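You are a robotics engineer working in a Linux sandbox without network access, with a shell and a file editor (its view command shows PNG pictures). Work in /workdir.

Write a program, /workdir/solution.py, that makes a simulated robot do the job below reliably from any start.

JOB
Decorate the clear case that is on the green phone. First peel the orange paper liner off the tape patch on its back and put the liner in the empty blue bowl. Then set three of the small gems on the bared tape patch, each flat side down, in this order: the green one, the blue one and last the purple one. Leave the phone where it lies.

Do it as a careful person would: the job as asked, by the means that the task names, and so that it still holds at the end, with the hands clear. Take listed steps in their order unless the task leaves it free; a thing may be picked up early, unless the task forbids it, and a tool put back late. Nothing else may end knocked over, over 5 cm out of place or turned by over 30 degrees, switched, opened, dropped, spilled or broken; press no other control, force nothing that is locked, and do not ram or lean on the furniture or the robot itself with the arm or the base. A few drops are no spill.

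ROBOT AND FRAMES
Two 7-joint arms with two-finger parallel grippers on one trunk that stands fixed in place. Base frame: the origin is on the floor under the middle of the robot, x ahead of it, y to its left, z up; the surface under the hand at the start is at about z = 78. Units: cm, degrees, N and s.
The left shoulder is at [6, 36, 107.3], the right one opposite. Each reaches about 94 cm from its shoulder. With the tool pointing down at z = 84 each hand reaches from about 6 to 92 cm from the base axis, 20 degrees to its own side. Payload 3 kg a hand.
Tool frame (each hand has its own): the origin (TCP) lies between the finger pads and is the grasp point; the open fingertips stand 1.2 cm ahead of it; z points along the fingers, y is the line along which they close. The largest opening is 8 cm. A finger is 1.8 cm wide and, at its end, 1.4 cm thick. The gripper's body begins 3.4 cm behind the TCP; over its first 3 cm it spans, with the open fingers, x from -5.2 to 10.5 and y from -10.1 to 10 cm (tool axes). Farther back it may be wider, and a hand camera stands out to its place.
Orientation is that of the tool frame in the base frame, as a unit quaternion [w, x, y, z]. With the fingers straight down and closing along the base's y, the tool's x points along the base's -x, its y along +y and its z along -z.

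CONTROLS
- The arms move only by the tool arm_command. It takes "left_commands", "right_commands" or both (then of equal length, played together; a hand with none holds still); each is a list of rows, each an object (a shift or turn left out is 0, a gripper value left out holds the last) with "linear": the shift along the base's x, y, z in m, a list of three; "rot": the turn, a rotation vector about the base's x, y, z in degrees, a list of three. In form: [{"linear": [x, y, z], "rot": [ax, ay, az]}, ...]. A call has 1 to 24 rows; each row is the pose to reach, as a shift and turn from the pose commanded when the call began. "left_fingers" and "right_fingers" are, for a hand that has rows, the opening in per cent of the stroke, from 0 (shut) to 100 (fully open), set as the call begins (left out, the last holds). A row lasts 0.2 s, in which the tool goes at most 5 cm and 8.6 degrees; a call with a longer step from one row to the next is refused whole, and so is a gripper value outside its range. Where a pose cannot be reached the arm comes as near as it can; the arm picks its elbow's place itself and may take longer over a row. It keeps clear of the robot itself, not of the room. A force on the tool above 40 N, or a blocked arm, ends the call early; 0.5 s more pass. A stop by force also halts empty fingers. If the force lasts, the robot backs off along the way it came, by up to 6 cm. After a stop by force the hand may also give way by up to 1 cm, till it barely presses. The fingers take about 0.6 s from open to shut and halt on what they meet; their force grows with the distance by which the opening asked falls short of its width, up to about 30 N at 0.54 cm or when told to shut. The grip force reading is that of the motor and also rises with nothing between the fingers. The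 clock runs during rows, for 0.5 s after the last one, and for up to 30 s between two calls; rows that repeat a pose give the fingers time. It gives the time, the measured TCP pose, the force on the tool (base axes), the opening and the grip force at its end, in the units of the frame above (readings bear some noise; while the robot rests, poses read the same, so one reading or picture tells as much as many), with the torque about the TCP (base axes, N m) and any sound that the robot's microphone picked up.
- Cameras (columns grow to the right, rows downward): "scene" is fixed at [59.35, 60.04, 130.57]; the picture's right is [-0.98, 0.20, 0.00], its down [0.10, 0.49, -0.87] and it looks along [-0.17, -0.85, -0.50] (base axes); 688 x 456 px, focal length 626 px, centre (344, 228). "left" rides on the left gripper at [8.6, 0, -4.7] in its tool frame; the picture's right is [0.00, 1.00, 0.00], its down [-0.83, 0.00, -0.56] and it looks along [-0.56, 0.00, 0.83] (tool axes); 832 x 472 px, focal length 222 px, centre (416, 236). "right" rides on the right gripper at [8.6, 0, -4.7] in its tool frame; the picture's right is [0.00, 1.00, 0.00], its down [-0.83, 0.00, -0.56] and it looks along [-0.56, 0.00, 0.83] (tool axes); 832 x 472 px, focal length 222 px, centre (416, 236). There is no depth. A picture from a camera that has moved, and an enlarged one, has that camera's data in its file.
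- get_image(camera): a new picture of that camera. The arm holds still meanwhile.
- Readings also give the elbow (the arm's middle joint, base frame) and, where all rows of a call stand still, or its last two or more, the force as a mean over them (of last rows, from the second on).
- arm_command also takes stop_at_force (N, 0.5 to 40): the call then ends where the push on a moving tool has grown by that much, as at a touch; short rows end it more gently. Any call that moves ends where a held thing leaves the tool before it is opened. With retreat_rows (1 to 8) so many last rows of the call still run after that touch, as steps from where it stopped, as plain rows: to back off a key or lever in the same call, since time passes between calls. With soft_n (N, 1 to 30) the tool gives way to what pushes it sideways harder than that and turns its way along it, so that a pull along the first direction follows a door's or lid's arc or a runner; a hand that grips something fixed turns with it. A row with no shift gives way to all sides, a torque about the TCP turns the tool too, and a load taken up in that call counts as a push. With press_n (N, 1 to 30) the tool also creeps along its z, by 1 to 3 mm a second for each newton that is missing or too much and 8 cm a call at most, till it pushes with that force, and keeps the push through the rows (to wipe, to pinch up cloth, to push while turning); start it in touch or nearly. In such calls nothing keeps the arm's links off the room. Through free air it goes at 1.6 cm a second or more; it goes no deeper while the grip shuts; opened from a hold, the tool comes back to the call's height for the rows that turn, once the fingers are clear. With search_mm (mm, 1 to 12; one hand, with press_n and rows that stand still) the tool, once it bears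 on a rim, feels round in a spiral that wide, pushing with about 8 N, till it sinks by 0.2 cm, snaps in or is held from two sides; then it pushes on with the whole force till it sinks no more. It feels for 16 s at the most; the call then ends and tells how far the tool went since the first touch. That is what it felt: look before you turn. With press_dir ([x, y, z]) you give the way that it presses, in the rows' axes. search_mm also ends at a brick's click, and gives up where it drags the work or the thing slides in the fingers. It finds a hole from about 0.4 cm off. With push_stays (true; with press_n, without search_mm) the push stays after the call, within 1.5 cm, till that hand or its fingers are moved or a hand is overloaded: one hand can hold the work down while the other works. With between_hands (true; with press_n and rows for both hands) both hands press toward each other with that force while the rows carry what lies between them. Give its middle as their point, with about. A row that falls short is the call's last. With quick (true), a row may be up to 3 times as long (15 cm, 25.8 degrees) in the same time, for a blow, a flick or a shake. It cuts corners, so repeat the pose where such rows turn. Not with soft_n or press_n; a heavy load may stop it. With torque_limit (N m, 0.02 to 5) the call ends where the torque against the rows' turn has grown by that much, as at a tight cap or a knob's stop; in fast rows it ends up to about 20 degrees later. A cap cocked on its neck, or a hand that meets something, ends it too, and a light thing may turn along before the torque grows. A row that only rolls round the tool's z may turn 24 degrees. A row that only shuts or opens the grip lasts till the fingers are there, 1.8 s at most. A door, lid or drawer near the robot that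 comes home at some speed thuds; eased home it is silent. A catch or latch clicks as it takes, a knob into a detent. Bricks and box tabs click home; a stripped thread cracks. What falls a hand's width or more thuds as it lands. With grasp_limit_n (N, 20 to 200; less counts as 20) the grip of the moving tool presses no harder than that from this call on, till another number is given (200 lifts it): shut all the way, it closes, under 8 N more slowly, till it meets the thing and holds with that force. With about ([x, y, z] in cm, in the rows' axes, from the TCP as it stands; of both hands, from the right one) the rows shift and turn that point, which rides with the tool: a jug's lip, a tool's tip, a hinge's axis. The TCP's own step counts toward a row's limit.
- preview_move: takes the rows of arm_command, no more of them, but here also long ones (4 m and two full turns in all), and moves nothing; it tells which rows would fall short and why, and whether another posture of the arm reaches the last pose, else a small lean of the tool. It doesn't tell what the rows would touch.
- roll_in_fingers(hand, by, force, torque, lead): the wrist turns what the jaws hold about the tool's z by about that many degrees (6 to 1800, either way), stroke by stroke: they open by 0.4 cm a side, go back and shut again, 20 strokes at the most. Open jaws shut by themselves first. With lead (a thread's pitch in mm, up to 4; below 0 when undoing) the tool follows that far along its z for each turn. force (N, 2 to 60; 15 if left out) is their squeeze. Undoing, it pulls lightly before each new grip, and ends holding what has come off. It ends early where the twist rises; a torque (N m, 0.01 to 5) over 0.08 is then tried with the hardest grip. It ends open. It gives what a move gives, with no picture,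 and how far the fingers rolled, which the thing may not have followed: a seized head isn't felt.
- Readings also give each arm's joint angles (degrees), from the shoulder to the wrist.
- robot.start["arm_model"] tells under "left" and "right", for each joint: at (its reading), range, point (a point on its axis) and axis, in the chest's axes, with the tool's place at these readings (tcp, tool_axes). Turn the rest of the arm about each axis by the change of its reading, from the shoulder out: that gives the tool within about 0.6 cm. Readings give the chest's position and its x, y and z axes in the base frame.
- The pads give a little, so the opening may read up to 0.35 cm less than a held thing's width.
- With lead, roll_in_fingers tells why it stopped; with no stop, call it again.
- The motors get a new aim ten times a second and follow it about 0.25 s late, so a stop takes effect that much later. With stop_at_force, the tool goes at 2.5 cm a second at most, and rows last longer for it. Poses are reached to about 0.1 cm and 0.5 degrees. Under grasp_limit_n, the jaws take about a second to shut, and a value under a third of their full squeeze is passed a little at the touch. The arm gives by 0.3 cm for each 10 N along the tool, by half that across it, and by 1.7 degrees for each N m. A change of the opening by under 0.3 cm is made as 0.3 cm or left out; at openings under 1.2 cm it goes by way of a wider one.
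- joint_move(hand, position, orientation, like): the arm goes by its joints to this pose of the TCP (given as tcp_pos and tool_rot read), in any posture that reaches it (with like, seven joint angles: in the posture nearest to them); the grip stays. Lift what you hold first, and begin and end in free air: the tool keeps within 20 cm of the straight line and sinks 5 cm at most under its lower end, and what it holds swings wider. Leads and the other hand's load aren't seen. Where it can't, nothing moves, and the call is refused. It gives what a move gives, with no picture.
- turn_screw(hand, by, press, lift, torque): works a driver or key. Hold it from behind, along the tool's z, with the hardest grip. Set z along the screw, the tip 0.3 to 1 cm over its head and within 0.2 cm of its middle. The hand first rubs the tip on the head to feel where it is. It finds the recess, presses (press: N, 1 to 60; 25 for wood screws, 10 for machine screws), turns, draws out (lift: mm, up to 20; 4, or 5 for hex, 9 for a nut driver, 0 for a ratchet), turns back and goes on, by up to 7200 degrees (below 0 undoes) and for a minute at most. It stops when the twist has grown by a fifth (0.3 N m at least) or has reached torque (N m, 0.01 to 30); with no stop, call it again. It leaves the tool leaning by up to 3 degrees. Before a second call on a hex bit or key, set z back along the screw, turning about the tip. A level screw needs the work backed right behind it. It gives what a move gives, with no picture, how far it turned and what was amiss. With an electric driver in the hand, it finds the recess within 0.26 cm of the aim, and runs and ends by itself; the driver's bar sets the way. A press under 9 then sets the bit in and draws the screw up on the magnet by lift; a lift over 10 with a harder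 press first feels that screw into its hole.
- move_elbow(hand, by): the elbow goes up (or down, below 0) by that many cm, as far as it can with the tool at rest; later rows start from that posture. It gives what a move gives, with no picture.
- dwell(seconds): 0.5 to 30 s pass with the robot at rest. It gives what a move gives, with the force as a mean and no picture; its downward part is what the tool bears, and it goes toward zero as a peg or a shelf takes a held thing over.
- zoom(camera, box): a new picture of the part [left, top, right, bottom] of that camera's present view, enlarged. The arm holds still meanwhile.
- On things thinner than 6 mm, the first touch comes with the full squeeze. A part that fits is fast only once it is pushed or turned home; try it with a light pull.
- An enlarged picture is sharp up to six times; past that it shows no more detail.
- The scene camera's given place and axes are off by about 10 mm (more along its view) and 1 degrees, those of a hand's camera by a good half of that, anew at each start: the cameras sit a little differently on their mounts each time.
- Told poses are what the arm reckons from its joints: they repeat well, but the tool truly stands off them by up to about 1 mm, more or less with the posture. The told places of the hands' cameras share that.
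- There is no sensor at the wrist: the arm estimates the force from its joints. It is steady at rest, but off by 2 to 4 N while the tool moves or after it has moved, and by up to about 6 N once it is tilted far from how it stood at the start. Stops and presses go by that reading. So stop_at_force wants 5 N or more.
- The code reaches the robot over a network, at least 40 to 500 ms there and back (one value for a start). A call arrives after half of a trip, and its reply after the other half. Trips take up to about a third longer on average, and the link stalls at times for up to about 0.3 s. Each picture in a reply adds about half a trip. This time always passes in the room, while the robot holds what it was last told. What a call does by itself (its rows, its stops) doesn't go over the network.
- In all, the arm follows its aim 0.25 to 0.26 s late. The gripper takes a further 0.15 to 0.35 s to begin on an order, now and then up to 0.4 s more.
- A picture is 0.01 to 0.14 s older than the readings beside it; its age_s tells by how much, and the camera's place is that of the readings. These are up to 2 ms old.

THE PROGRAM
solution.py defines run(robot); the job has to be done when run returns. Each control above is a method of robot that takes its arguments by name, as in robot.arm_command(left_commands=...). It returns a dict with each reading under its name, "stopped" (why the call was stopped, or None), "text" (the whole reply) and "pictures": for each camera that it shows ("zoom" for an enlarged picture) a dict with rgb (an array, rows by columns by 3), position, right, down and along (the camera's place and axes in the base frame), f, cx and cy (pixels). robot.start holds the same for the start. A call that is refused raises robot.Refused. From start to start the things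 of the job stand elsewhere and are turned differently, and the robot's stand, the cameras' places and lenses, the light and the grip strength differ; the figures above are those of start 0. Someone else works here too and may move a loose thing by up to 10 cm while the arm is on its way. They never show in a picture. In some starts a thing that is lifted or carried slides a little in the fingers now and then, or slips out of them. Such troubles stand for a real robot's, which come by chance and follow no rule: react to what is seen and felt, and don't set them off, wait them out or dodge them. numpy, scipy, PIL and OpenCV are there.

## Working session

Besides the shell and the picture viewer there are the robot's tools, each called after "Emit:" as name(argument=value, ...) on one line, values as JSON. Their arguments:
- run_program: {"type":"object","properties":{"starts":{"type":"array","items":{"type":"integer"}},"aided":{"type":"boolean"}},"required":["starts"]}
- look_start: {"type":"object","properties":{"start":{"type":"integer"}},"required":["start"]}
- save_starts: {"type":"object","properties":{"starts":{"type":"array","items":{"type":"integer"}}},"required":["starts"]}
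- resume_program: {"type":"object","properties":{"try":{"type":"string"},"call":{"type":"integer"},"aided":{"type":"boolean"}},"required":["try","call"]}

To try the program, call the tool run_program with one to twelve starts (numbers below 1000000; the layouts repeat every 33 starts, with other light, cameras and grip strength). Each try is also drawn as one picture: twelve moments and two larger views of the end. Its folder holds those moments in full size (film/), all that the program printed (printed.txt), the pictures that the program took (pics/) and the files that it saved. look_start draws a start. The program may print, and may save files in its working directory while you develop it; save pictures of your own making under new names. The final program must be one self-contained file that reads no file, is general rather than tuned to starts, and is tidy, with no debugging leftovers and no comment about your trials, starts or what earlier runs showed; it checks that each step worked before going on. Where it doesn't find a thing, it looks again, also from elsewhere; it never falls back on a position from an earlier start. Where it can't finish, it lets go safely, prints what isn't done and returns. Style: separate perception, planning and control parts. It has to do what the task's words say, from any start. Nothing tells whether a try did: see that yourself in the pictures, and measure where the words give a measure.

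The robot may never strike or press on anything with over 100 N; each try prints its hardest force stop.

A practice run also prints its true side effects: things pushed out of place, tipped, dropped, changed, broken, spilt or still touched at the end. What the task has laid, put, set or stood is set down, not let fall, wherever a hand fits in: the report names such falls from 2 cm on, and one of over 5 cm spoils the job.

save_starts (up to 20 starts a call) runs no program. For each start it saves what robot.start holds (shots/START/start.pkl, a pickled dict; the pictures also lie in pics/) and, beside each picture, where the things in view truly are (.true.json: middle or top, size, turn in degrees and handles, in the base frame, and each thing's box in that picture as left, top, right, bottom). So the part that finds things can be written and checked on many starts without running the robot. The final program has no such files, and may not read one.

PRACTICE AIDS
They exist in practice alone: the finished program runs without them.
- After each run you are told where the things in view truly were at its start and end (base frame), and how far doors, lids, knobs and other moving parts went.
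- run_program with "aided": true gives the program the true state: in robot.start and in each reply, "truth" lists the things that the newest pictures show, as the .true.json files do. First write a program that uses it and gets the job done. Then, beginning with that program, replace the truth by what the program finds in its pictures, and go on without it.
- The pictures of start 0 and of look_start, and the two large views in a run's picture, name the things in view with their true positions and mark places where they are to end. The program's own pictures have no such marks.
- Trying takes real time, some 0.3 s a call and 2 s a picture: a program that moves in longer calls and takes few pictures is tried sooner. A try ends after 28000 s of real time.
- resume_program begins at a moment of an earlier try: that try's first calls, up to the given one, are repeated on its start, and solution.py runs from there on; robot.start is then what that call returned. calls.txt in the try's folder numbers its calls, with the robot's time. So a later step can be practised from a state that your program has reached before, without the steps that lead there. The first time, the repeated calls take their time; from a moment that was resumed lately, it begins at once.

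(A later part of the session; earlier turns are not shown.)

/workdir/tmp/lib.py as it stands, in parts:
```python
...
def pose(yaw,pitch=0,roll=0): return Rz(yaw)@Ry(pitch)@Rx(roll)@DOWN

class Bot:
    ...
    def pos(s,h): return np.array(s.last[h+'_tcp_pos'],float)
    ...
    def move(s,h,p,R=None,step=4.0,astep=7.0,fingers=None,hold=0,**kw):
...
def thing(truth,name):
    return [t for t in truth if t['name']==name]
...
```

```bash
cd /workdir && for d in runs/020_*; do echo $d; sort -k2,4 -s $d/log.txt; done
```

```text
runs/020_start0
OK  ladder 0 [ 0.13 -0.04] 20.2:-0.01/1.67/0.9/F3.2 19.4:-0.02/1.6/0.3/F3.5 18.9:-0.02/1.52/1.1/F3.6 18.4:-0.02/1.48/2.3/F3.2 up:2.34/1.48/2.2/F-0.8 late 1.52 2.4 0
OK  ladder 0 [ 0.   -0.05] 20.2:0.00/1.6/0.1/F3.3 19.4:-0.02/1.6/1.0/F3.2 18.9:-0.02/1.56/1.5/F3.5 up:2.36/1.56/0.7/F-1.2 late 1.56 0.8 0
OK  ladder 0 [-0.03 -0.02] 20.2:0.00/1.67/0.7/F3.9 19.4:0.00/1.6/0.4/F4.1 18.9:0.00/1.56/2.3/F4.1 up:2.39/1.52/2.5/F-0.9 late 1.52 2.1 0
OK  wedge (17.5, 5) [ 0.02 -0.1 ] 20.2:-0.01/1.6/0.7/F5.3 17.5:0.43/1.29/0.1/F0.7 dn:0.11/1.37/2.1/F6.1 up:2.41/1.37/2.4/F-0.4 late 1.37 2.7 0
OK  wedge (17.5, 9) [0.13 0.02] 20.2:0.00/1.63/0.0/F1.6 17.5:0.52/1.33/0.1/F-0.4 dn:0.09/1.41/1.6/F6.1 up:2.44/1.41/2.9/F-1.0 late 1.41 1.8 0
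OK  wedge (17.5, 9) [-0.12  0.09] 20.2:0.00/1.6/0.0/F1.7 17.5:0.49/1.29/0.0/F-0.1 dn:0.08/1.41/2.3/F8.1 up:2.48/1.41/3.4/F-0.1 late 1.41 2.9 0
OK  wedge (17.5, 9) [-0.03 -0.06] 20.2:0.04/1.63/0.0/F2.5 17.5:0.55/1.33/0.1/F0.8 dn:0.09/1.41/2.3/F7.8 up:2.55/1.41/1.6/F-0.2 late 1.41 1.8 0
AIR [(1.48, 0.0), (1.48, 0.1), (1.48, 0.0), (1.48, 0.1), (1.48, 0.1), (1.48, 0.0), (1.48, 0.0), (1.48, 0.1), (1.48, 0.0), (1.48, 0.0)]
BAD ladder 0 [-0.07  0.08] 20.2:0.00/1.6/0.1/F2.0 19.4:0.00/1.6/0.1/F1.8 18.9:0.00/1.52/0.3/F2.1 18.4:0.00/1.52/0.2/F1.8 17.9:0.19/1.29/5.7/F4.3 up:2.52/1.41/0.1/F0.2 late 1.41 0.0 0
BAD wedge (16.5, 7) [-0.03  0.1 ] 20.2:0.00/1.6/0.0/F1.2 16.5:0.50/1.29/0.1/F-0.7 dn:0.13/1.29/30.0/F6.1 up:0.51/1.22/0.5/F8.1! late 1.29 0.1 0
BAD wedge (16.5, 7) [0.13 0.05] 20.2:0.00/1.6/0.0/F1.6 16.5:0.54/1.29/0.2/F-0.3 dn:0.11/1.25/30.1/F6.7 up:2.47/1.29/0.0/F-0.7 late 1.29 0.1 0
BAD wedge (16.5, 7) [-0.05 -0.14] 20.2:0.00/1.63/0.0/F5.3 16.5:0.63/1.33/0.0/F-0.6 dn:0.25/1.22/7.3/F8.8 up:2.52/1.25/0.0/F-0.5 late 1.25 0.1 0
BAD wedge (16.5, 7) [-0.13 -0.03] 20.2:0.00/1.63/0.1/F1.9 16.5:0.49/1.33/0.1/F0.3 dn:0.08/1.29/29.6/F6.9 up:2.42/1.29/0.0/F-0.9 late 1.29 0.0 0
BAD wedge (17.5, 5) [-0.09  0.04] 20.2:0.00/1.6/0.2/F4.3 17.5:0.47/1.41/0.1/F0.3 dn:0.10/1.33/8.5/F7.5 up:2.37/1.37/0.1/F0.5 late 1.37 0.0 0
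BAD wedge (17.5, 5) [-0.14  0.12] 20.2:0.01/1.6/0.0/F2.0 17.5:0.50/1.41/0.0/F0.3 dn:0.08/1.44/1.8/F5.0 up:2.42/1.37/0.0/F-0.2 late 1.37 0.0 0
BAD wedge (17.5, 5) [0.13 0.09] 20.2:0.00/1.67/0.7/F3.1 17.5:0.40/1.37/0.0/F-0.7 dn:0.22/1.22/22.5/F9.1 up:2.39/1.44/0.0/F-0.9 late 1.44 0.0 0
BAD wedge (17.5, 9) [-0.02  0.14] 20.2:0.00/1.6/0.1/F1.3 17.5:0.49/1.41/0.0/F-0.6 dn:0.01/1.41/13.1/F6.7 up:2.44/1.37/0.1/F-1.0 late 1.37 0.1 0
runs/020_start2
OK  ladder 0 [ 0.01 -0.06] 20.2:0.00/1.64/0.5/F3.5 19.4:0.01/1.55/1.2/F-1.0 18.9:0.13/1.36/4.1/F0.9 up:2.30/1.36/4.0/F-2.5 late 1.36 3.6 0
OK  ladder 0 [-0.01  0.1 ] 20.2:0.00/1.68/0.6/F5.0 19.4:0.00/1.56/0.2/F0.3 18.9:0.00/1.52/1.8/F0.3 up:2.38/1.52/2.1/F-1.6 late 1.52 1.7 0
OK  ladder 0 [-0.03 -0.02] 20.2:0.00/1.6/0.1/F3.4 19.4:0.00/1.54/1.3/F3.9 18.9:0.00/1.55/1.1/F4.0 18.4:0.00/1.52/2.5/F3.9 up:2.44/1.51/2.1/F-1.5 late 1.51 1.8 0
OK  ladder 0 [-0.08  0.07] 20.2:-0.01/1.6/0.0/F2.9 19.4:-0.01/1.6/0.1/F2.8 18.9:-0.01/1.54/1.7/F2.4 up:2.39/1.54/1.3/F-2.5 late 1.54 1.5 0
OK  wedge (17.5, 5) [0.08 0.09] 20.2:0.00/1.63/0.0/F2.6 17.5:0.44/1.33/0.0/F-1.3 dn:0.13/1.38/2.3/F5.3 up:2.38/1.39/2.5/F-1.4 late 1.39 2.9 0
OK  wedge (17.5, 5) [-0.11 -0.06] 20.2:0.00/1.66/0.2/F1.8 17.5:0.53/1.34/0.1/F-0.5 dn:0.10/1.42/2.8/F5.2 up:2.50/1.39/1.6/F-2.3 late 1.39 1.5 0
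OK  wedge (17.5, 5) [0.14 0.  ] 20.2:0.00/1.58/0.0/F2.6 17.5:0.41/1.38/0.1/F-3.0 dn:0.04/1.43/1.8/F3.6 up:2.33/1.44/2.8/F-1.1 late 1.44 2.5 0
OK  wedge (17.5, 5) [-0.12 -0.02] 20.2:-0.01/1.64/0.5/F2.8 17.5:0.38/1.34/0.0/F-0.6 dn:0.12/1.4/2.1/F4.9 up:2.39/1.4/2.9/F-0.9 late 1.4 1.9 0
OK  wedge (17.5, 9) [ 0.14 -0.04] 20.2:-0.01/1.63/0.0/F3.2 17.5:0.38/1.33/0.0/F-0.2 dn:0.10/1.4/2.8/F7.3 up:2.42/1.42/3.0/F-0.6 late 1.42 3.0 0
OK  wedge (17.5, 9) [-0.06 -0.02] 20.2:-0.01/1.57/0.5/F4.0 17.5:0.50/1.37/0.2/F0.2 dn:0.04/1.42/1.9/F5.9 up:2.47/1.43/2.5/F-1.7 late 1.43 2.8 0
OK  wedge (17.5, 9) [-0.09  0.11] 20.2:0.00/1.64/0.2/F3.4 17.5:0.42/1.33/0.0/F-1.7 dn:0.08/1.42/2.4/F6.4 up:2.38/1.42/3.4/F-0.9 late 1.42 3.6 0
OK  wedge (17.5, 9) [-0.14  0.08] 20.2:0.00/1.62/0.0/F3.1 17.5:0.33/1.33/0.0/F-3.5 dn:0.05/1.43/3.5/F6.8 up:2.30/1.44/4.3/F-2.6 late 1.44 4.2 0
AIR [(1.45, 0.1), (1.45, 0.1), (1.45, 0.0), (1.45, 0.1), (1.45, 0.1), (1.45, 0.0), (1.45, 0.1), (1.45, 0.0), (1.45, 0.1), (1.45, 0.0)]
BAD wedge (16.5, 7) [-0.02 -0.05] 20.2:0.00/1.6/0.0/F3.2 16.5:0.45/1.3/0.1/F-2.4 dn:0.08/1.28/39.7/F6.6 up:2.43/1.34/0.0/F-1.9 late 1.34 0.1 0
BAD wedge (16.5, 7) [0.03 0.02] 20.2:0.00/1.62/0.0/F2.8 16.5:0.43/1.32/0.0/F-0.9 dn:0.15/1.25/39.8/F6.8 up:0.50/0.0/2.9/F7.6! late 1.27 0.1 0
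BAD wedge (16.5, 7) [ 0.01 -0.05] 20.2:0.00/1.6/0.0/F2.8 16.5:0.39/1.3/0.1/F-1.5 dn:0.12/1.32/10.4/F7.5 up:2.37/1.37/0.1/F-1.7 late 1.37 0.1 0
BAD wedge (16.5, 7) [ 0.11 -0.05] 20.2:0.01/1.64/0.0/F1.4 16.5:0.54/1.34/0.1/F-0.3 dn:0.26/1.21/4.8/F8.8 up:2.46/1.38/0.0/F-0.6 late 1.38 0.2 0
runs/020_start5
OK  ladder 0 [ 0.04 -0.13] 20.2:0.00/1.6/0.0/F3.2 19.4:0.00/1.51/0.1/F3.2 18.9:0.00/1.51/0.7/F3.3 18.4:0.00/1.48/2.1/F3.3 up:2.41/1.5/2.8/F-3.1 late 1.5 2.7 0
OK  ladder 0 [-0.02 -0.07] 20.2:-0.01/1.67/0.2/F2.9 19.4:-0.01/1.56/0.0/F3.1 18.9:-0.01/1.51/1.7/F3.0 up:2.37/1.5/0.9/F-2.1 late 1.5 0.7 0
OK  ladder 0 [0.05 0.11] 20.2:0.00/1.6/0.2/F3.3 19.4:0.00/1.6/0.1/F-1.3 18.9:0.00/1.55/1.6/F-1.2 up:2.28/1.55/1.9/F-3.7 late 1.55 1.5 0
OK  wedge (17.5, 5) [-0.12  0.09] 20.2:0.00/1.63/0.4/F4.0 17.5:0.45/1.34/0.2/F-1.0 dn:0.08/1.39/2.7/F6.6 up:2.43/1.41/2.9/F-2.3 late 1.41 2.7 0
OK  wedge (17.5, 5) [-0.09 -0.02] 20.2:0.00/1.6/0.1/F1.6 17.5:0.51/1.39/0.1/F-2.1 dn:0.04/1.45/1.3/F2.9 up:2.46/1.45/1.4/F-3.0 late 1.45 1.5 0
AIR [(1.43, 0.0), (1.43, 0.0), (1.43, 0.2), (1.43, 0.1), (1.43, 0.0), (1.43, 0.0), (1.43, 0.0), (1.43, 0.0), (1.43, 0.1), (1.43, 0.1)]
BAD ladder 0 [ 0.07 -0.07] 20.2:0.00/1.62/0.0/F2.4 19.4:0.00/1.55/0.9/F3.0 18.9:0.00/1.55/1.1/F2.2 18.4:0.47/0.59/0.0/F8.3! 17.9:0.48/1.39/0.0/F-0.9 up:2.20/1.39/0.1/F-1.8 late 1.39 0.0 0
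BAD wedge (16.5, 7) [0.05 0.1 ] 20.2:0.00/1.62/0.0/F4.0 16.5:0.41/1.33/0.0/F-2.3 dn:0.22/1.17/32.3/F9.8 up:2.28/1.33/0.1/F-2.2 late 1.33 0.0 0
BAD wedge (16.5, 7) [-0.03  0.12] 20.2:0.00/1.6/0.1/F3.5 16.5:0.37/1.29/0.1/F-2.0 dn:0.14/1.22/37.7/F10.1 up:2.35/1.29/0.1/F-2.1 late 1.29 0.0 0
BAD wedge (16.5, 7) [0.07 0.09] 20.2:0.00/1.62/0.0/F4.0 16.5:0.45/1.31/0.0/F-1.4 dn:0.46/1.07/0.1/F3.7! up:2.44/1.38/0.0/F-1.4 late 1.38 0.1 0
BAD wedge (16.5, 7) [-0.02  0.07] 20.2:0.00/1.56/0.1/F1.8 16.5:0.38/1.28/0.0/F-2.7 dn:0.12/1.26/35.4/F6.6 up:2.37/1.33/0.1/F-2.8 late 1.33 0.0 0
BAD wedge (17.5, 5) [ 0.11 -0.  ] 20.2:0.00/1.6/0.1/F2.3 17.5:0.41/1.39/0.2/F-1.3 dn:0.02/1.41/12.6/F6.9 up:0.25/2.38/0.1/F-0.6! late 1.43 0.0 0
BAD wedge (17.5, 5) [-0.03  0.12] 20.2:0.00/1.58/0.4/F2.9 17.5:0.42/1.38/0.1/F-2.3 dn:0.41/1.45/0.2/F10.6 up:1.87/1.45/0.1/F-3.0 late 1.45 0.1 0
BAD wedge (17.5, 9) [-0.05  0.07] 20.2:-0.01/1.67/0.7/F3.3 17.5:0.33/1.34/0.0/F-2.5 dn:0.02/1.34/33.6/F7.6 up:0.41/1.38/0.1/F0.6! late 1.38 0.0 0
BAD wedge (17.5, 9) [ 0.09 -0.09] 20.2:0.01/1.58/0.0/F2.1 17.5:0.41/1.38/0.1/F-2.0 dn:0.05/1.39/9.4/F5.1 up:2.42/1.46/0.0/F-1.7 late 1.46 0.1 0
BAD wedge (17.5, 9) [ 0.14 -0.01] 20.2:-0.01/1.6/0.1/F3.3 17.5:0.45/1.39/0.0/F-2.6 dn:0.02/1.34/38.2/F5.4 up:2.41/1.41/0.1/F-2.2 late 1.41 0.1 0
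BAD wedge (17.5, 9) [ 0.02 -0.06] 20.2:0.00/1.58/0.0/F4.2 17.5:0.37/1.38/0.1/F-1.4 dn:0.05/1.34/34.1/F8.5 up:2.31/1.41/0.1/F-1.9 late 1.41 0.2 0
```

```bash
cd /workdir
cat > tmp/e1.py <<'E'
def gemtruth(b,H,g,rad=14):
    r=b.r.get_image(camera=H)
    L=[t for t in thing(r['truth'],'flat-back gem') if np.linalg.norm(np.array(t['centre'])[:2]-g[:2])<rad]
    L.sort(key=lambda t:np.linalg.norm(np.array(t['centre'])[:2]-g[:2]))
    return L[0] if L else None
def run(robot):
    b=Bot(robot)
    G=[np.array(t['centre']) for t in thing(robot.start['truth'],'flat-back gem') if 40<t['centre'][0]<72 and t['centre'][1]<15]
    g=min(G,key=lambda p:p[1]).copy(); g[2]=78
    rng=np.random.default_rng(int(abs(g[0]*100+g[1]*7)))
    H='right';k=0
    out=open('log.txt','w')
    b.move('left',[55,35,100])
    b.move(H,g+[0,0,12],pose(0),fingers=32)
    def op(cm):
        b.move(H,b.cmd[H][0],hold=3,fingers=cm/0.08); return b.last[H+'_finger_gap']
    for d in (0.03,0.06,0.1,0.13,0.16,0.2,0.25):
        op(2.4); print('AIR',d,op(1.75),op(1.75-d),op(1.75-d),'|',op(2.4),op(1.4),op(1.4+d),op(1.4+2*d),file=out)
    b.move(H,b.cmd[H][0],hold=3,fingers=32)
    t=gemtruth(b,H,g); g[:2]=t['centre'][:2]
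    b.move(H,g+[0,0,4])
    t=gemtruth(b,H,g); g[:2]=t['centre'][:2]
    home=g.copy()
    for it in range(12):
        seq,par=[('over',(1.75,1.58)),('over',(1.72,1.55)),('wedge',(1.42,1.55))][it%3]
        off=np.r_[rng.uniform(-.15,.15,2),0]; yaw=rng.uniform(-25,25)
        b.move(H,g+off+[0,0,1.7],pose(yaw))
        b.move(H,g+off+[0,0,0.5],step=0.05,stop_at_force=5)
        b.move(H,b.cmd[H][0],hold=3,press_n=3)
        p0=b.pos(H); z0=p0[2]
        log=[]
        def note(f):
            l=b.last; log.append(f"{f}:{l[H+'_tcp_pos'][2]-z0:.2f}/{l[H+'_finger_gap']}/{l[H+'_grasp_force']}/F{l[H+'_wrist_force'][2]}"+('!' if l['stopped'] else ''))
            return l[H+'_grasp_force']
        def st(f,quiet=False):
            op(f)
            if not quiet: return note(f)
        if seq=='over':
            st(par[0]+0.35,1); st(par[0]); st(par[1])
        else:
            st(2.0,1); st(1.65); st(2.0,1)
            b.move(H,p0+[0,0,0.55],step=0.3); st(par[0],1); st(par[1])
            b.move(H,p0+[0,0,-0.15],step=0.04,hold=2); note('dn')
        b.move(H,p0+[0,0,2.5],step=0.3); note('up')
        b.move(H,p0+[-6,0,4],step=3); b.move(H,p0+[0,0,2.5],step=3); l=b.last
        t=gemtruth(b,H,g)
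        ok=t and t['centre'][2]>79
        print('OK ' if ok else 'BAD',seq,par,off[:2].round(2),' '.join(log),'late',l[H+'_finger_gap'],l[H+'_grasp_force'],t and t['tilt'],file=out,flush=True)
        if ok:
            q=np.r_[home[:2],p0[2]]
            b.move(H,q+[0,0,0.4],step=0.5)
            b.move(H,q+[0,0,-0.5],step=0.05,stop_at_force=5)
            b.move(H,b.cmd[H][0],hold=3,fingers=32)
            b.move(H,q+[0,0,2.5],step=0.5)
        else:
            b.move(H,p0+[0,0,2.5],step=0.5,fingers=32,hold=3)
        t=gemtruth(b,H,g)
        if t: g[:2]=t['centre'][:2]
        if not t or t['tilt']>20: print('lost',t,file=out,flush=True); break
E
cat tmp/lib.py tmp/e1.py > solution.py
```

```text
(no output)
```

Emit:
run_program(starts=[0,2,5], aided=true)

```text
start 0: the program ran to its end; ended at 398 s after 240 calls; force stops 0; side effects: none; picture: runs/021_start0/film.png
truly, at the start (base frame, cm): orange tape liner middle [68.6, -0.1, 79.0], its own corners [[63.1, 2.1, 79.0], [63.5, -3.0, 79.0], [74.0, -2.2, 79.0], [73.6, 2.9, 79.0]], 100% lying open; soaking bowl middle [41.3, -10.8, 81.0], turned 66.0 degrees; flat-back gem middle [61.7, -8.4, 78.2], turned 21.0 degrees; taped case back top [68.7, 0.0, 79.0], turned -86.0 degrees; flat-back gem middle [39.6, 1.8, 78.2], turned 6.0 degrees; flat-back gem middle [55.6, -4.5, 78.2], turned -76.0 degrees; water bead pouch middle [69.7, 11.4, 78.6]; clear phone case middle [69.9, 0.1, 78.5], turned -86.0 degrees; phone middle [69.9, 0.1, 78.5], turned -86.0 degrees; denim phone case middle [72.0, -33.5, 78.9], turned -89.0 degrees; spoon middle [60.5, 36.0, 78.9], turned -82.0 degrees; yellow backdrop board middle [71.5, -38.5, 78.2], turned -91.0 degrees; denim pocket middle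 [67.2, -46.1, 78.6], its own corners [[63.0, -42.6, 78.5], [62.3, -48.6, 78.5], [67.2, -49.8, 78.8], [68.1, -42.6, 78.7]], 77% lying open; bead bowl middle [74.0, 36.0, 80.8], turned -90.0 degrees; brass jeans button middle [77.0, -46.5, 78.6], turned -90.0 degrees; rubber hand roller middle [90.1, -2.1, 78.8], turned -86.0 degrees
truly, at the end (base frame, cm): orange tape liner middle [68.6, -0.1, 79.0], its own corners [[63.1, 2.1, 79.0], [63.5, -3.0, 79.0], [74.0, -2.2, 79.0], [73.6, 2.9, 79.0]], 100% lying open; soaking bowl middle [41.3, -10.8, 81.0], turned 66.0 degrees; flat-back gem middle [61.7, -8.5, 78.2], turned 21.0 degrees; taped case back top [68.7, 0.0, 79.0], turned -86.0 degrees; flat-back gem middle [55.6, -4.5, 78.2], turned -76.0 degrees; clear phone case middle [69.9, 0.1, 78.5], turned -86.0 degrees; phone middle [69.9, 0.1, 78.5], turned -86.0 degrees; water bead pouch middle [69.7, 11.4, 78.6]; spoon middle [60.5, 36.0, 78.9], turned -82.0 degrees; denim phone case middle [72.0, -33.5, 78.9], turned -89.0 degrees; bead bowl middle [74.0, 36.0, 80.8], turned -90.0 degrees; rubber roll middle [90.5, -8.5, 79.3], turned to 0.0 degrees (shut 0.0, open 360.0); rubber hand roller middle [90.1, -2.1, 78.8], turned -86.0 degrees; yellow backdrop board middle [71.5, -38.5, 78.2], turned -91.0 degrees; flat-back gem middle [92.1, -18.1, 78.6], turned -39.0 degrees; gem dish middle [93.5, -20.0, 78.7], turned -90.0 degrees
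truly, parts that move: kitchen scale tare button slides from 0 (shut) to 2 (open) mm: -0 at the start, -0 to -0 on the way, -0 at the end; rubber roll turns from 0 (shut) to 360 (open) degrees: 0 at the start, 0 to 0 on the way, 0 at the end

start 2: the program ran to its end; ended at 442 s after 255 calls; force stops 0; side effects: none; picture: runs/021_start2/film.png
truly, at the start (base frame, cm): orange tape liner middle [63.6, -0.1, 79.0], its own corners [[58.1, 2.1, 79.0], [58.5, -3.0, 79.0], [69.0, -2.2, 79.0], [68.6, 2.9, 79.0]], 100% lying open; soaking bowl middle [36.2, -4.7, 81.0], turned 3.0 degrees; flat-back gem middle [65.1, -13.8, 78.2], turned 76.0 degrees; taped case back top [63.7, 0.0, 79.0], turned -86.0 degrees; flat-back gem middle [50.4, 15.4, 78.2], turned -138.0 degrees; flat-back gem middle [34.4, 6.6, 78.2], turned 9.0 degrees; bead bowl middle [69.0, 36.0, 80.8], turned -90.0 degrees; spoon middle [55.5, 36.0, 78.9], turned -82.0 degrees; water bead pouch middle [64.7, 11.4, 78.6]; dry beads jar lid middle [86.0, 39.0, 83.0], turned -90.0 degrees; denim phone case middle [67.0, -33.5, 78.9], turned -89.0 degrees; charging pad middle [88.0, 23.5, 78.4], turned -90.0 degrees; dry beads jar middle [86.0, 39.0, 80.6], turned -90.0 degrees; clear phone case middle [64.9, 0.1, 78.5], turned -86.0 degrees; phone middle [64.9, 0.1, 78.5], turned -86.0 degrees; yellow backdrop board middle [66.5, -38.5, 78.2], turned -91.0 degrees
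truly, at the end (base frame, cm): orange tape liner middle [63.6, -0.1, 79.0], its own corners [[58.1, 2.1, 79.0], [58.5, -3.0, 79.0], [69.0, -2.2, 79.0], [68.6, 2.9, 79.0]], 100% lying open; soaking bowl middle [36.2, -4.7, 81.0], turned 3.0 degrees; flat-back gem middle [65.1, -13.7, 78.2], turned 59.0 degrees; taped case back top [63.7, 0.0, 79.0], turned -86.0 degrees; flat-back gem middle [50.4, 15.4, 78.2], turned -138.0 degrees; flat-back gem middle [34.4, 6.6, 78.2], turned 9.0 degrees; phone volume down key middle [67.6, -3.5, 78.5], slid to -0.0 (shut 0.0, open 0.0); phone volume up key middle [69.0, -3.3, 78.5], slid to -0.0 (shut 0.0, open 0.0); clear phone case middle [64.9, 0.1, 78.5], turned -86.0 degrees; phone middle [64.9, 0.1, 78.5], turned -86.0 degrees; denim phone case middle [67.0, -33.5, 78.9], turned -89.0 degrees; rubber roll middle [85.5, -8.5, 79.3], turned to 0.0 degrees (shut 0.0, open 360.0); spoon middle [55.5, 36.0, 78.9], turned -82.0 degrees; flat-back gem middle [87.1, -18.1, 78.6], turned -39.0 degrees; rubber hand roller middle [85.1, -2.1, 78.8], turned -86.0 degrees; bead bowl middle [69.0, 36.0, 80.8], turned -90.0 degrees
truly, parts that move: kitchen scale tare button slides from 0 (shut) to 2 (open) mm: -0 at the start, -0 to -0 on the way, -0 at the end; rubber roll turns from 0 (shut) to 360 (open) degrees: 0 at the start, 0 to 0 on the way, 0 at the end; phone volume down key slides from 0 (shut) to 0 (open) mm: -0 at the start, -0 to -0 on the way, -0 at the end; phone volume up key slides from 0 (shut) to 0 (open) mm: -0 at the start, -0 to -0 on the way, -0 at the end; volume down key cover slides from 0 (shut) to 1 (open) mm: -0 at the start, -0 to -0 on the way, -0 at the end; volume up key cover slides from 0 (shut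) to 1 (open) mm: -0 at the start, -0 to -0 on the way, -0 at the end

start 5: the program ran to its end; ended at 385 s after 240 calls; force stops 0; side effects: none; picture: runs/021_start5/film.png
truly, at the start (base frame, cm): orange tape liner middle [63.6, 4.9, 79.0], its own corners [[58.2, 7.1, 79.0], [58.5, 2.0, 79.0], [69.0, 2.8, 79.0], [68.6, 7.9, 79.0]], 100% lying open; soaking bowl middle [37.1, -28.2, 81.0], turned -99.0 degrees; flat-back gem middle [76.3, 3.3, 78.2], turned 5.0 degrees; taped case back top [63.7, 5.0, 79.0], turned -86.0 degrees; flat-back gem middle [48.8, 36.5, 78.2], turned -90.0 degrees; flat-back gem middle [53.6, 5.7, 78.2], turned -51.0 degrees; denim phone case middle [67.0, -28.5, 78.9], turned -89.0 degrees; water bead pouch middle [64.7, 16.4, 78.6]; yellow backdrop board middle [66.5, -33.5, 78.2], turned -91.0 degrees; spoon middle [55.5, 41.0, 78.9], turned -82.0 degrees; bead bowl middle [69.0, 41.0, 80.8], turned -90.0 degrees; denim pocket middle [62.2, -41.2, 78.6], its own corners [[58.0, -37.6, 78.5], [57.3, -43.6, 78.5], [62.2, -44.8, 78.8], [63.1, -37.6, 78.7]], 77% lying open; clear phone case middle [64.9, 5.1, 78.5], turned -86.0 degrees; phone middle [64.9, 5.1, 78.5], turned -86.0 degrees; brass jeans button middle [72.0, -41.5, 78.6], turned -90.0 degrees; charging pad middle [88.0, 28.5, 78.4], turned -90.0 degrees
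truly, at the end (base frame, cm): orange tape liner middle [63.6, 4.9, 79.0], its own corners [[58.2, 7.1, 79.0], [58.5, 2.0, 79.0], [69.0, 2.8, 79.0], [68.6, 7.9, 79.0]], 100% lying open; soaking bowl middle [37.1, -28.2, 81.0], turned -99.0 degrees; flat-back gem middle [76.3, 3.3, 78.2], turned 5.0 degrees; taped case back top [63.7, 5.0, 79.0], turned -86.0 degrees; flat-back gem middle [48.8, 36.5, 78.2], turned -90.0 degrees; flat-back gem middle [53.6, 5.7, 78.2], turned -51.0 degrees; clear phone case middle [64.9, 5.1, 78.5], turned -86.0 degrees; phone middle [64.9, 5.1, 78.5], turned -86.0 degrees; water bead pouch middle [64.7, 16.4, 78.6]; spoon middle [55.5, 41.0, 78.9], turned -82.0 degrees; bead bowl middle [69.0, 41.0, 80.8], turned -90.0 degrees; rubber hand roller middle [85.1, 2.9, 78.8], turned -86.0 degrees; rubber roll middle [85.5, -3.5, 79.3], turned to 0.0 degrees (shut 0.0, open 360.0); dry beads jar lid middle [86.0, 44.0, 83.0], turned -90.0 degrees; denim phone case middle [67.0, -28.5, 78.9], turned -89.0 degrees; dry beads jar middle [86.0, 44.0, 80.6], turned -90.0 degrees
truly, parts that move: rubber roll turns from 0 (shut) to 360 (open) degrees: 0 at the start, 0 to 0 on the way, 0 at the end
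```

```bash
cd /workdir && for d in runs/021_*; do echo $d; sort -k2,4 -s $d/log.txt; done
```

```text
runs/021_start0
OK  over (1.75, 1.58) [ 0.02 -0.1 ] 1.75:0.00/1.79/0.0/F2.8 1.58:0.00/1.52/1.1/F3.2 up:2.40/1.52/0.8/F-2.5 late 1.52 0.8 0
OK  over (1.75, 1.58) [0.13 0.02] 1.75:0.00/1.79/0.0/F2.9 1.58:0.00/1.52/1.6/F3.0 up:2.56/1.52/1.4/F-0.9 late 1.52 1.5 0
OK  wedge (1.42, 1.55) [-0.02  0.14] 1.65:0.00/1.63/0.0/F3.5 1.55:0.42/1.41/0.0/F-1.1 dn:0.00/1.48/2.1/F4.8 up:2.35/1.48/2.2/F-2.2 late 1.48 1.8 0
OK  wedge (1.42, 1.55) [-0.03 -0.02] 1.65:0.00/1.6/0.0/F3.5 1.55:0.45/1.41/0.0/F-1.2 dn:0.06/1.44/1.8/F5.5 up:2.37/1.48/2.2/F-0.5 late 1.48 2.6 0
OK  wedge (1.42, 1.55) [-0.14  0.12] 1.65:0.00/1.63/0.1/F5.2 1.55:0.51/1.44/0.1/F0.4 dn:0.02/1.48/1.8/F6.6 up:2.44/1.52/2.2/F-0.5 late 1.52 2.7 0
OK  wedge (1.42, 1.55) [-0.05 -0.14] 1.65:0.00/1.63/0.1/F3.9 1.55:0.45/1.41/0.0/F-0.2 dn:0.04/1.48/1.2/F5.8 up:2.44/1.48/2.0/F-1.0 late 1.48 2.4 0
AIR 0.03 1.79 1.79 1.79 | 2.39 1.41 1.41 1.41
AIR 0.06 1.79 1.79 1.79 | 2.39 1.41 1.41 1.41
AIR 0.1 1.79 1.79 1.79 | 2.39 1.41 1.41 1.71
AIR 0.13 1.79 1.79 1.79 | 2.39 1.41 1.41 1.71
AIR 0.16 1.79 1.48 1.48 | 2.39 1.41 1.41 1.71
AIR 0.2 1.79 1.48 1.48 | 2.39 1.41 1.71 1.71
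AIR 0.25 1.79 1.48 1.48 | 2.39 1.41 1.71 2.01
BAD over (1.72, 1.55) [-0.07  0.08] 1.72:0.00/1.75/0.2/F3.9 1.55:0.00/1.75/0.8/F4.0 up:2.48/1.71/0.0/F0.2 late 1.71 0.1 0
BAD over (1.72, 1.55) [-0.09  0.04] 1.72:0.00/1.67/0.1/F1.7 1.55:0.00/1.67/0.1/F1.6 up:2.43/1.67/0.0/F-0.9 late 1.67 0.1 0
BAD over (1.72, 1.55) [0.13 0.05] 1.72:0.00/1.71/0.1/F3.9 1.55:0.00/1.71/0.0/F4.1 up:2.40/1.71/0.0/F-0.5 late 1.71 0.1 0
BAD over (1.72, 1.55) [-0.12  0.09] 1.72:0.01/1.71/0.1/F1.5 1.55:0.01/1.71/0.0/F1.6 up:2.47/1.71/0.0/F-0.7 late 1.71 0.1 0
BAD over (1.75, 1.58) [-0.03  0.1 ] 1.75:0.00/1.75/0.0/F3.7 1.58:0.00/1.75/0.0/F3.7 up:2.40/1.48/0.1/F-1.4 late 1.48 0.1 0
BAD over (1.75, 1.58) [ 0.13 -0.04] 1.75:0.00/1.71/0.1/F1.8 1.58:0.00/1.71/0.0/F1.7 up:2.45/1.71/0.1/F-1.2 late 1.71 0.0 0
runs/021_start2
OK  over (1.72, 1.55) [-0.03 -0.02] 1.72:-0.01/1.76/0.0/F2.2 1.55:-0.01/1.52/2.3/F2.2 up:2.38/1.52/2.4/F-1.2 late 1.52 2.1 0
OK  over (1.72, 1.55) [-0.11 -0.06] 1.72:0.00/1.76/1.3/F4.3 1.55:0.01/1.51/2.9/F4.8 up:2.28/1.5/2.1/F-0.9 late 1.5 2.0 0
OK  over (1.72, 1.55) [0.03 0.02] 1.72:0.01/1.74/0.2/F1.9 1.55:0.00/1.51/3.0/F1.7 up:2.37/1.52/3.4/F-1.6 late 1.52 3.3 1
OK  over (1.72, 1.55) [-0.09  0.11] 1.72:-0.01/1.74/0.3/F3.0 1.55:-0.01/1.52/2.7/F2.7 up:2.40/1.51/2.8/F-1.9 late 1.51 2.7 0
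OK  over (1.75, 1.58) [-0.02 -0.05] 1.75:-0.01/1.79/0.3/F3.0 1.58:-0.01/1.51/0.8/F3.1 up:2.41/1.52/0.9/F-0.4 late 1.52 1.6 0
OK  over (1.75, 1.58) [-0.06 -0.02] 1.75:0.00/1.78/0.0/F3.0 1.58:0.00/1.54/2.3/F3.3 up:2.41/1.54/2.1/F-1.6 late 1.54 2.0 0
OK  over (1.75, 1.58) [-0.01  0.1 ] 1.75:-0.01/1.78/0.0/F2.5 1.58:-0.01/1.54/1.5/F2.3 up:2.36/1.54/2.1/F-2.0 late 1.54 1.9 0
OK  wedge (1.42, 1.55) [ 0.14 -0.04] 1.65:-0.01/1.64/0.5/F3.0 1.55:0.39/1.44/0.0/F-1.0 dn:0.01/1.5/2.5/F4.6 up:2.39/1.48/1.8/F-2.6 late 1.48 2.2 0
OK  wedge (1.42, 1.55) [ 0.01 -0.06] 1.65:-0.01/1.61/0.1/F4.0 1.55:0.48/1.42/0.1/F-2.0 dn:0.07/1.46/1.6/F4.7 up:2.45/1.46/2.7/F-2.1 late 1.46 2.9 0
OK  wedge (1.42, 1.55) [0.14 0.  ] 1.65:0.00/1.62/0.0/F1.2 1.55:0.48/1.42/0.1/F-0.4 dn:0.04/1.46/2.0/F5.2 up:2.42/1.48/2.6/F-1.2 late 1.48 2.1 0
OK  wedge (1.42, 1.55) [ 0.01 -0.05] 1.65:0.00/1.61/0.0/F3.5 1.55:0.45/1.42/0.1/F-0.1 dn:0.01/1.46/1.6/F4.8 up:2.35/1.46/2.6/F-1.3 late 1.46 2.5 0
AIR 0.03 1.75 1.75 1.75 | 2.45 1.45 1.45 1.45
AIR 0.06 1.75 1.75 1.75 | 2.45 1.45 1.45 1.45
AIR 0.1 1.75 1.75 1.75 | 2.45 1.45 1.45 1.45
AIR 0.13 1.75 1.75 1.75 | 2.45 1.45 1.45 1.75
AIR 0.16 1.75 1.75 1.75 | 2.45 1.45 1.45 1.75
AIR 0.2 1.75 1.45 1.45 | 2.45 1.45 1.45 1.85
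AIR 0.25 1.75 1.45 1.45 | 2.45 1.45 1.75 1.75
BAD over (1.75, 1.58) [0.08 0.09] 1.75:0.00/1.75/0.1/F1.1 1.58:0.00/1.75/0.1/F1.1 up:2.50/1.75/0.0/F-2.4 late 1.75 0.0 0
runs/021_start5
OK  over (1.72, 1.55) [-0.03  0.12] 1.72:0.00/1.77/0.0/F3.0 1.55:0.00/1.51/1.8/F3.2 up:2.40/1.51/2.6/F-2.7 late 1.51 2.7 1
OK  over (1.72, 1.55) [ 0.14 -0.01] 1.72:-0.01/1.77/0.1/F2.9 1.55:-0.01/1.5/1.6/F3.0 up:2.36/1.5/2.2/F-2.1 late 1.5 1.0 0
OK  wedge (1.42, 1.55) [-0.05  0.07] 1.65:0.00/1.63/0.2/F3.8 1.55:0.45/1.43/0.1/F-1.0 dn:0.02/1.46/1.5/F4.7 up:2.41/1.48/2.6/F-1.3 late 1.48 2.5 0
OK  wedge (1.42, 1.55) [ 0.04 -0.13] 1.65:-0.01/1.68/0.1/F3.1 1.55:0.32/1.39/0.0/F-1.6 dn:-0.01/1.46/2.5/F6.1 up:2.28/1.46/3.2/F-1.1 late 1.46 2.9 0
OK  wedge (1.42, 1.55) [-0.09 -0.02] 1.65:-0.01/1.62/0.0/F2.9 1.55:0.43/1.41/0.1/F-1.3 dn:-0.01/1.46/2.2/F5.9 up:2.37/1.48/2.7/F-1.9 late 1.48 2.5 0
OK  wedge (1.42, 1.55) [0.07 0.09] 1.65:0.00/1.62/0.0/F3.9 1.55:0.35/1.41/0.1/F-2.7 dn:0.02/1.5/3.0/F6.5 up:2.30/1.5/3.9/F-4.0 late 1.5 3.7 0
AIR 0.03 1.72 1.72 1.72 | 2.41 1.43 1.43 1.43
AIR 0.06 1.72 1.72 1.72 | 2.41 1.43 1.43 1.43
AIR 0.1 1.72 1.72 1.72 | 2.41 1.43 1.43 1.43
AIR 0.13 1.72 1.72 1.72 | 2.41 1.43 1.43 1.72
AIR 0.16 1.72 1.72 1.72 | 2.41 1.43 1.43 1.72
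AIR 0.2 1.72 1.72 1.72 | 2.41 1.43 1.43 1.82
AIR 0.25 1.72 1.43 1.43 | 2.41 1.43 1.72 1.72
BAD over (1.72, 1.55) [ 0.07 -0.07] 1.72:0.00/1.72/0.2/F3.4 1.55:0.00/1.72/0.1/F3.4 up:2.45/1.72/0.0/F-1.6 late 1.72 0.0 0
BAD over (1.72, 1.55) [-0.12  0.09] 1.72:0.00/1.68/0.1/F1.2 1.55:0.00/1.68/0.1/F1.1 up:2.44/1.68/0.1/F-3.8 late 1.68 0.1 0
BAD over (1.75, 1.58) [ 0.11 -0.  ] 1.75:-0.01/1.72/0.1/F3.7 1.58:-0.01/1.72/0.0/F3.7 up:2.46/1.72/0.2/F-3.4 late 1.72 0.1 0
BAD over (1.75, 1.58) [0.05 0.1 ] 1.75:0.00/1.79/0.1/F3.9 1.58:0.00/1.51/1.5/F3.9 up:2.43/1.48/0.1/F-2.3 late 1.48 0.1 0
BAD over (1.75, 1.58) [ 0.09 -0.09] 1.75:0.01/1.77/0.1/F4.0 1.58:0.01/1.77/0.0/F4.0 up:2.33/1.77/0.2/F-2.6 late 1.77 0.1 0
BAD over (1.75, 1.58) [-0.02 -0.07] 1.75:0.00/1.77/0.0/F2.0 1.58:0.00/1.77/0.3/F2.0 up:2.35/1.46/0.0/F-1.4 late 1.46 0.1 0
```

```bash
cd /workdir
cat > tmp/lay.py <<'E'
import json,glob,numpy as np
import matplotlib; matplotlib.use('Agg')
import matplotlib.pyplot as plt
fig,ax=plt.subplots(figsize=(12,9))
for s in range(33):
    T={}
    for f in glob.glob(f'shots/{s}/pics/*.true.json'):
        for t in json.load(open(f))['things']:
            c=t.get('centre') or t.get('top'); T[(t['name'],tuple(c))]=t
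    ph=[np.array(k[1]) for k in T if k[0]=='phone'][0]
    for (n,c),t in T.items():
        c=np.array(c)-ph
        if n=='flat-back gem': ax.plot(c[0],c[1],'g.'); ax.text(c[0],c[1],str(s),fontsize=7)
        elif n=='soaking bowl': ax.add_patch(plt.Circle(c[:2],6.6,fill=False,color='c',alpha=.4))
        elif 'size' in t and len(t['size'])==3 and s<33:
            a=np.radians(t['yaw']);R=np.array([[np.cos(a),-np.sin(a)],[np.sin(a),np.cos(a)]]);h=np.array(t['size'][:2])/2
            P=np.array([[1,1],[1,-1],[-1,-1],[-1,1],[1,1]])*h@R.T+c[:2]; ax.plot(*P.T,'k',lw=.3)
            if s in (0,1,2,3): ax.text(c[0],c[1],f"{n} {t['size'][2]}",fontsize=7,color='r')
ax.set_aspect('equal');ax.grid();plt.tight_layout();plt.savefig('tmp/lay.png',dpi=90)
E
python3 tmp/lay.py
```

```text
Traceback (most recent call last):
  File "/workdir/tmp/lay.py", line 2, in <module>
    import matplotlib; matplotlib.use('Agg')
    ^^^^^^^^^^^^^^^^^
ModuleNotFoundError: No module named 'matplotlib'
```

View /workdir/tmp/lay.png

```text
The path /workdir/tmp/lay.png does not exist. Please provide a valid path.
```

```bash
cd /workdir && cat > tmp/lay.py <<'E'
import json,glob,numpy as np,cv2
im=np.full((900,1150,3),255,np.uint8)
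def px(p): return (int(560-p[1]*8.5),int(330-p[0]*8.5))
seen=set()
for s in range(33):
    T={}
    for f in glob.glob(f'shots/{s}/pics/*.true.json'):
        for t in json.load(open(f))['things']:
            c=t.get('centre') or t.get('top'); T[(t['name'],tuple(c))]=t
    ph=[np.array(k[1]) for k in T if k[0]=='phone'][0]
    for (n,c),t in T.items():
        c=np.array(c)-ph
        if n=='flat-back gem': cv2.circle(im,px(c),5,(0,160,0),-1); cv2.putText(im,str(s),px(c-[0,.6,0]),0,.35,(0,0,0))
        elif n=='soaking bowl': cv2.circle(im,px(c),int(6.6*8.5),(230,200,100),1)
        elif 'size' in t and len(t['size'])==3:
            a=np.radians(t['yaw']);R=np.array([[np.cos(a),-np.sin(a)],[np.sin(a),np.cos(a)]]);h=np.array(t['size'][:2])/2
            P=np.array([[1,1],[1,-1],[-1,-1],[-1,1]])*h@R.T+c[:2]; cv2.polylines(im,[np.array([px(p) for p in P])],True,(90,90,90))
            if n not in seen: seen.add(n); cv2.putText(im,f"{n} {t['size'][2]}",px(c),0,.4,(0,0,220))
cv2.imwrite('tmp/lay.png',im)
E
python3 tmp/lay.py
```

```text
Traceback (most recent call last):
  File "/workdir/tmp/lay.py", line 10, in <module>
    ph=[np.array(k[1]) for k in T if k[0]=='phone'][0]
       ~~~~~~~~~~~~~~~~~~~~~~~~~~~~~~~~~~~~~~~~~~~~^^^
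IndexError: list index out of range
```

View /workdir/tmp/lay.png

```text
The path /workdir/tmp/lay.png does not exist. Please provide a valid path.
```

```bash
cd /workdir && sed -i "s/    ph=\[np.array(k\[1\]) for k in T if k\[0\]=='phone'\]\[0\]/    ph=[np.array(k[1]) for k in T if k[0]=='phone']\n    if not ph: print('no phone',s); continue\n    ph=ph[0]/" tmp/lay.py && python3 tmp/lay.py
```

```text
no phone 1
no phone 11
no phone 18
no phone 22
no phone 23
no phone 29
```

View /workdir/tmp/lay.png

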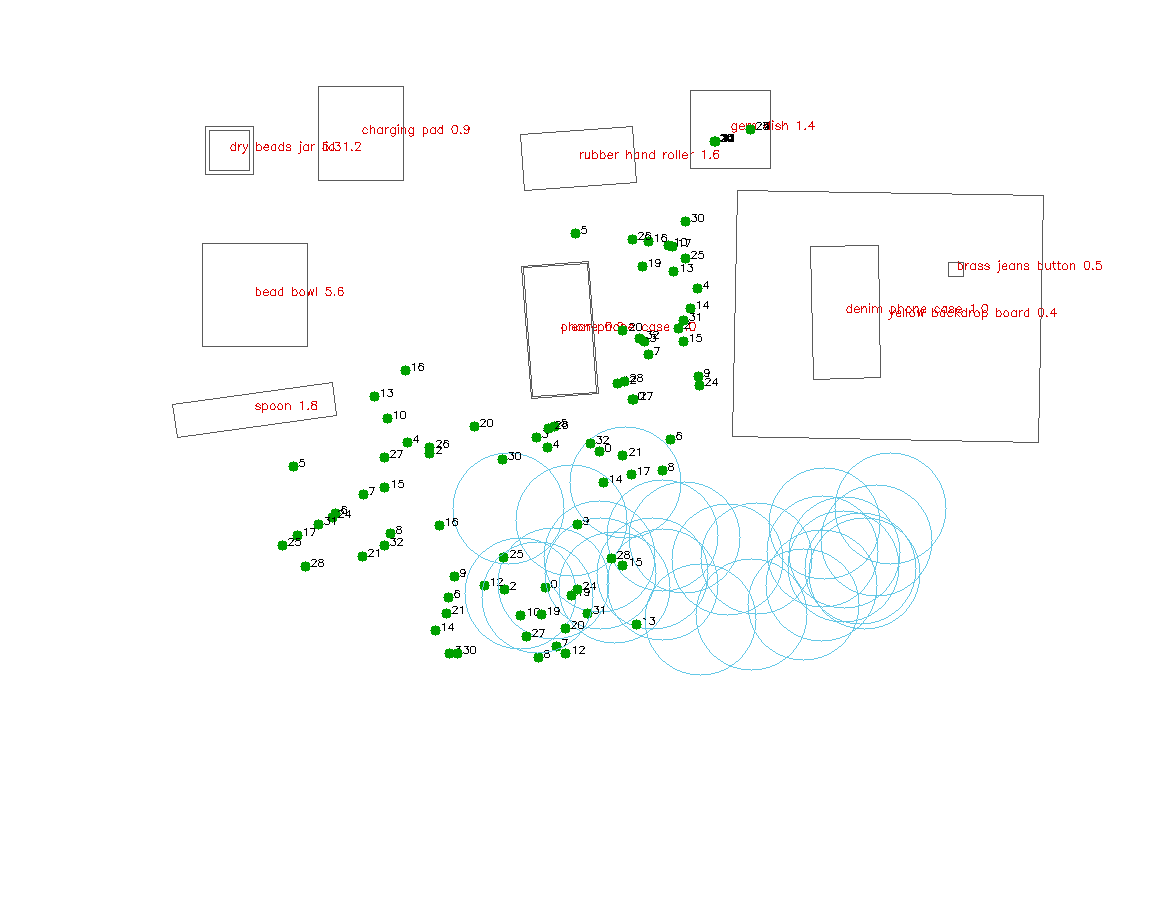

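```bash
cd /workdir && cat > tmp/col.py <<'E'
import json,pickle,numpy as np,cv2
def project(pic,P):
    d=np.asarray(P,float)-pic['position']; z=d@pic['along']
    return np.stack([pic['cx']+pic['f']*(d@pic['right'])/z,pic['cy']+pic['f']*(d@pic['down'])/z],-1)
tiles=[];rows=[]
for s in range(33):
    st=pickle.load(open(f'shots/{s}/start.pkl','rb'))
    for cam in ('left','right'):
        pic=st['pictures'][cam]; rgb=pic['rgb']
        T=json.load(open(f'shots/{s}/pics/000_{cam}.true.json'))['things']
        f=rgb.astype(np.float32); mx=f.max(2); mn=f.min(2)
        g=(mx>90)&(mx<245)&((mx-mn)<0.25*mx); w=np.median(f[g],0)
        if cam=='left' and s%4==0: print(s,'white',w,pic['f'])
        bal=np.clip(f*(170/w),0,255).astype(np.uint8)
        for t in T:
            if t['name']=='flat-back gem' and 'box' in t:
                l,tp,r,b=t['box']; u=(l+r)//2; v=(tp+b)//2
                if 16<u<816 and 16<v<456:
                    c=bal[v-16:v+16,u-16:u+16]
                    tile=cv2.resize(c,(64,64),interpolation=cv2.INTER_NEAREST).copy(); cv2.putText(tile,str(s),(0,9),0,.33,(255,0,0)); tiles.append(tile)
n=18
while len(tiles)%n: tiles.append(np.zeros((64,64,3),np.uint8))
im=np.vstack([np.hstack(tiles[i:i+n]) for i in range(0,len(tiles),n)])
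cv2.imwrite('tmp/m.png',im[...,::-1])
E
python3 tmp/col.py
```

```text
0 white [186. 182. 170.] 222.5
4 white [176. 173. 172.] 222.5
8 white [177. 171. 164.] 222.5
12 white [137. 141. 146.] 222.5
16 white [189. 182. 178.] 222.5
20 white [154. 149. 142.] 222.5
24 white [146. 147. 148.] 222.5
28 white [170. 165. 166.] 222.5
32 white [187. 180. 177.] 222.5
```

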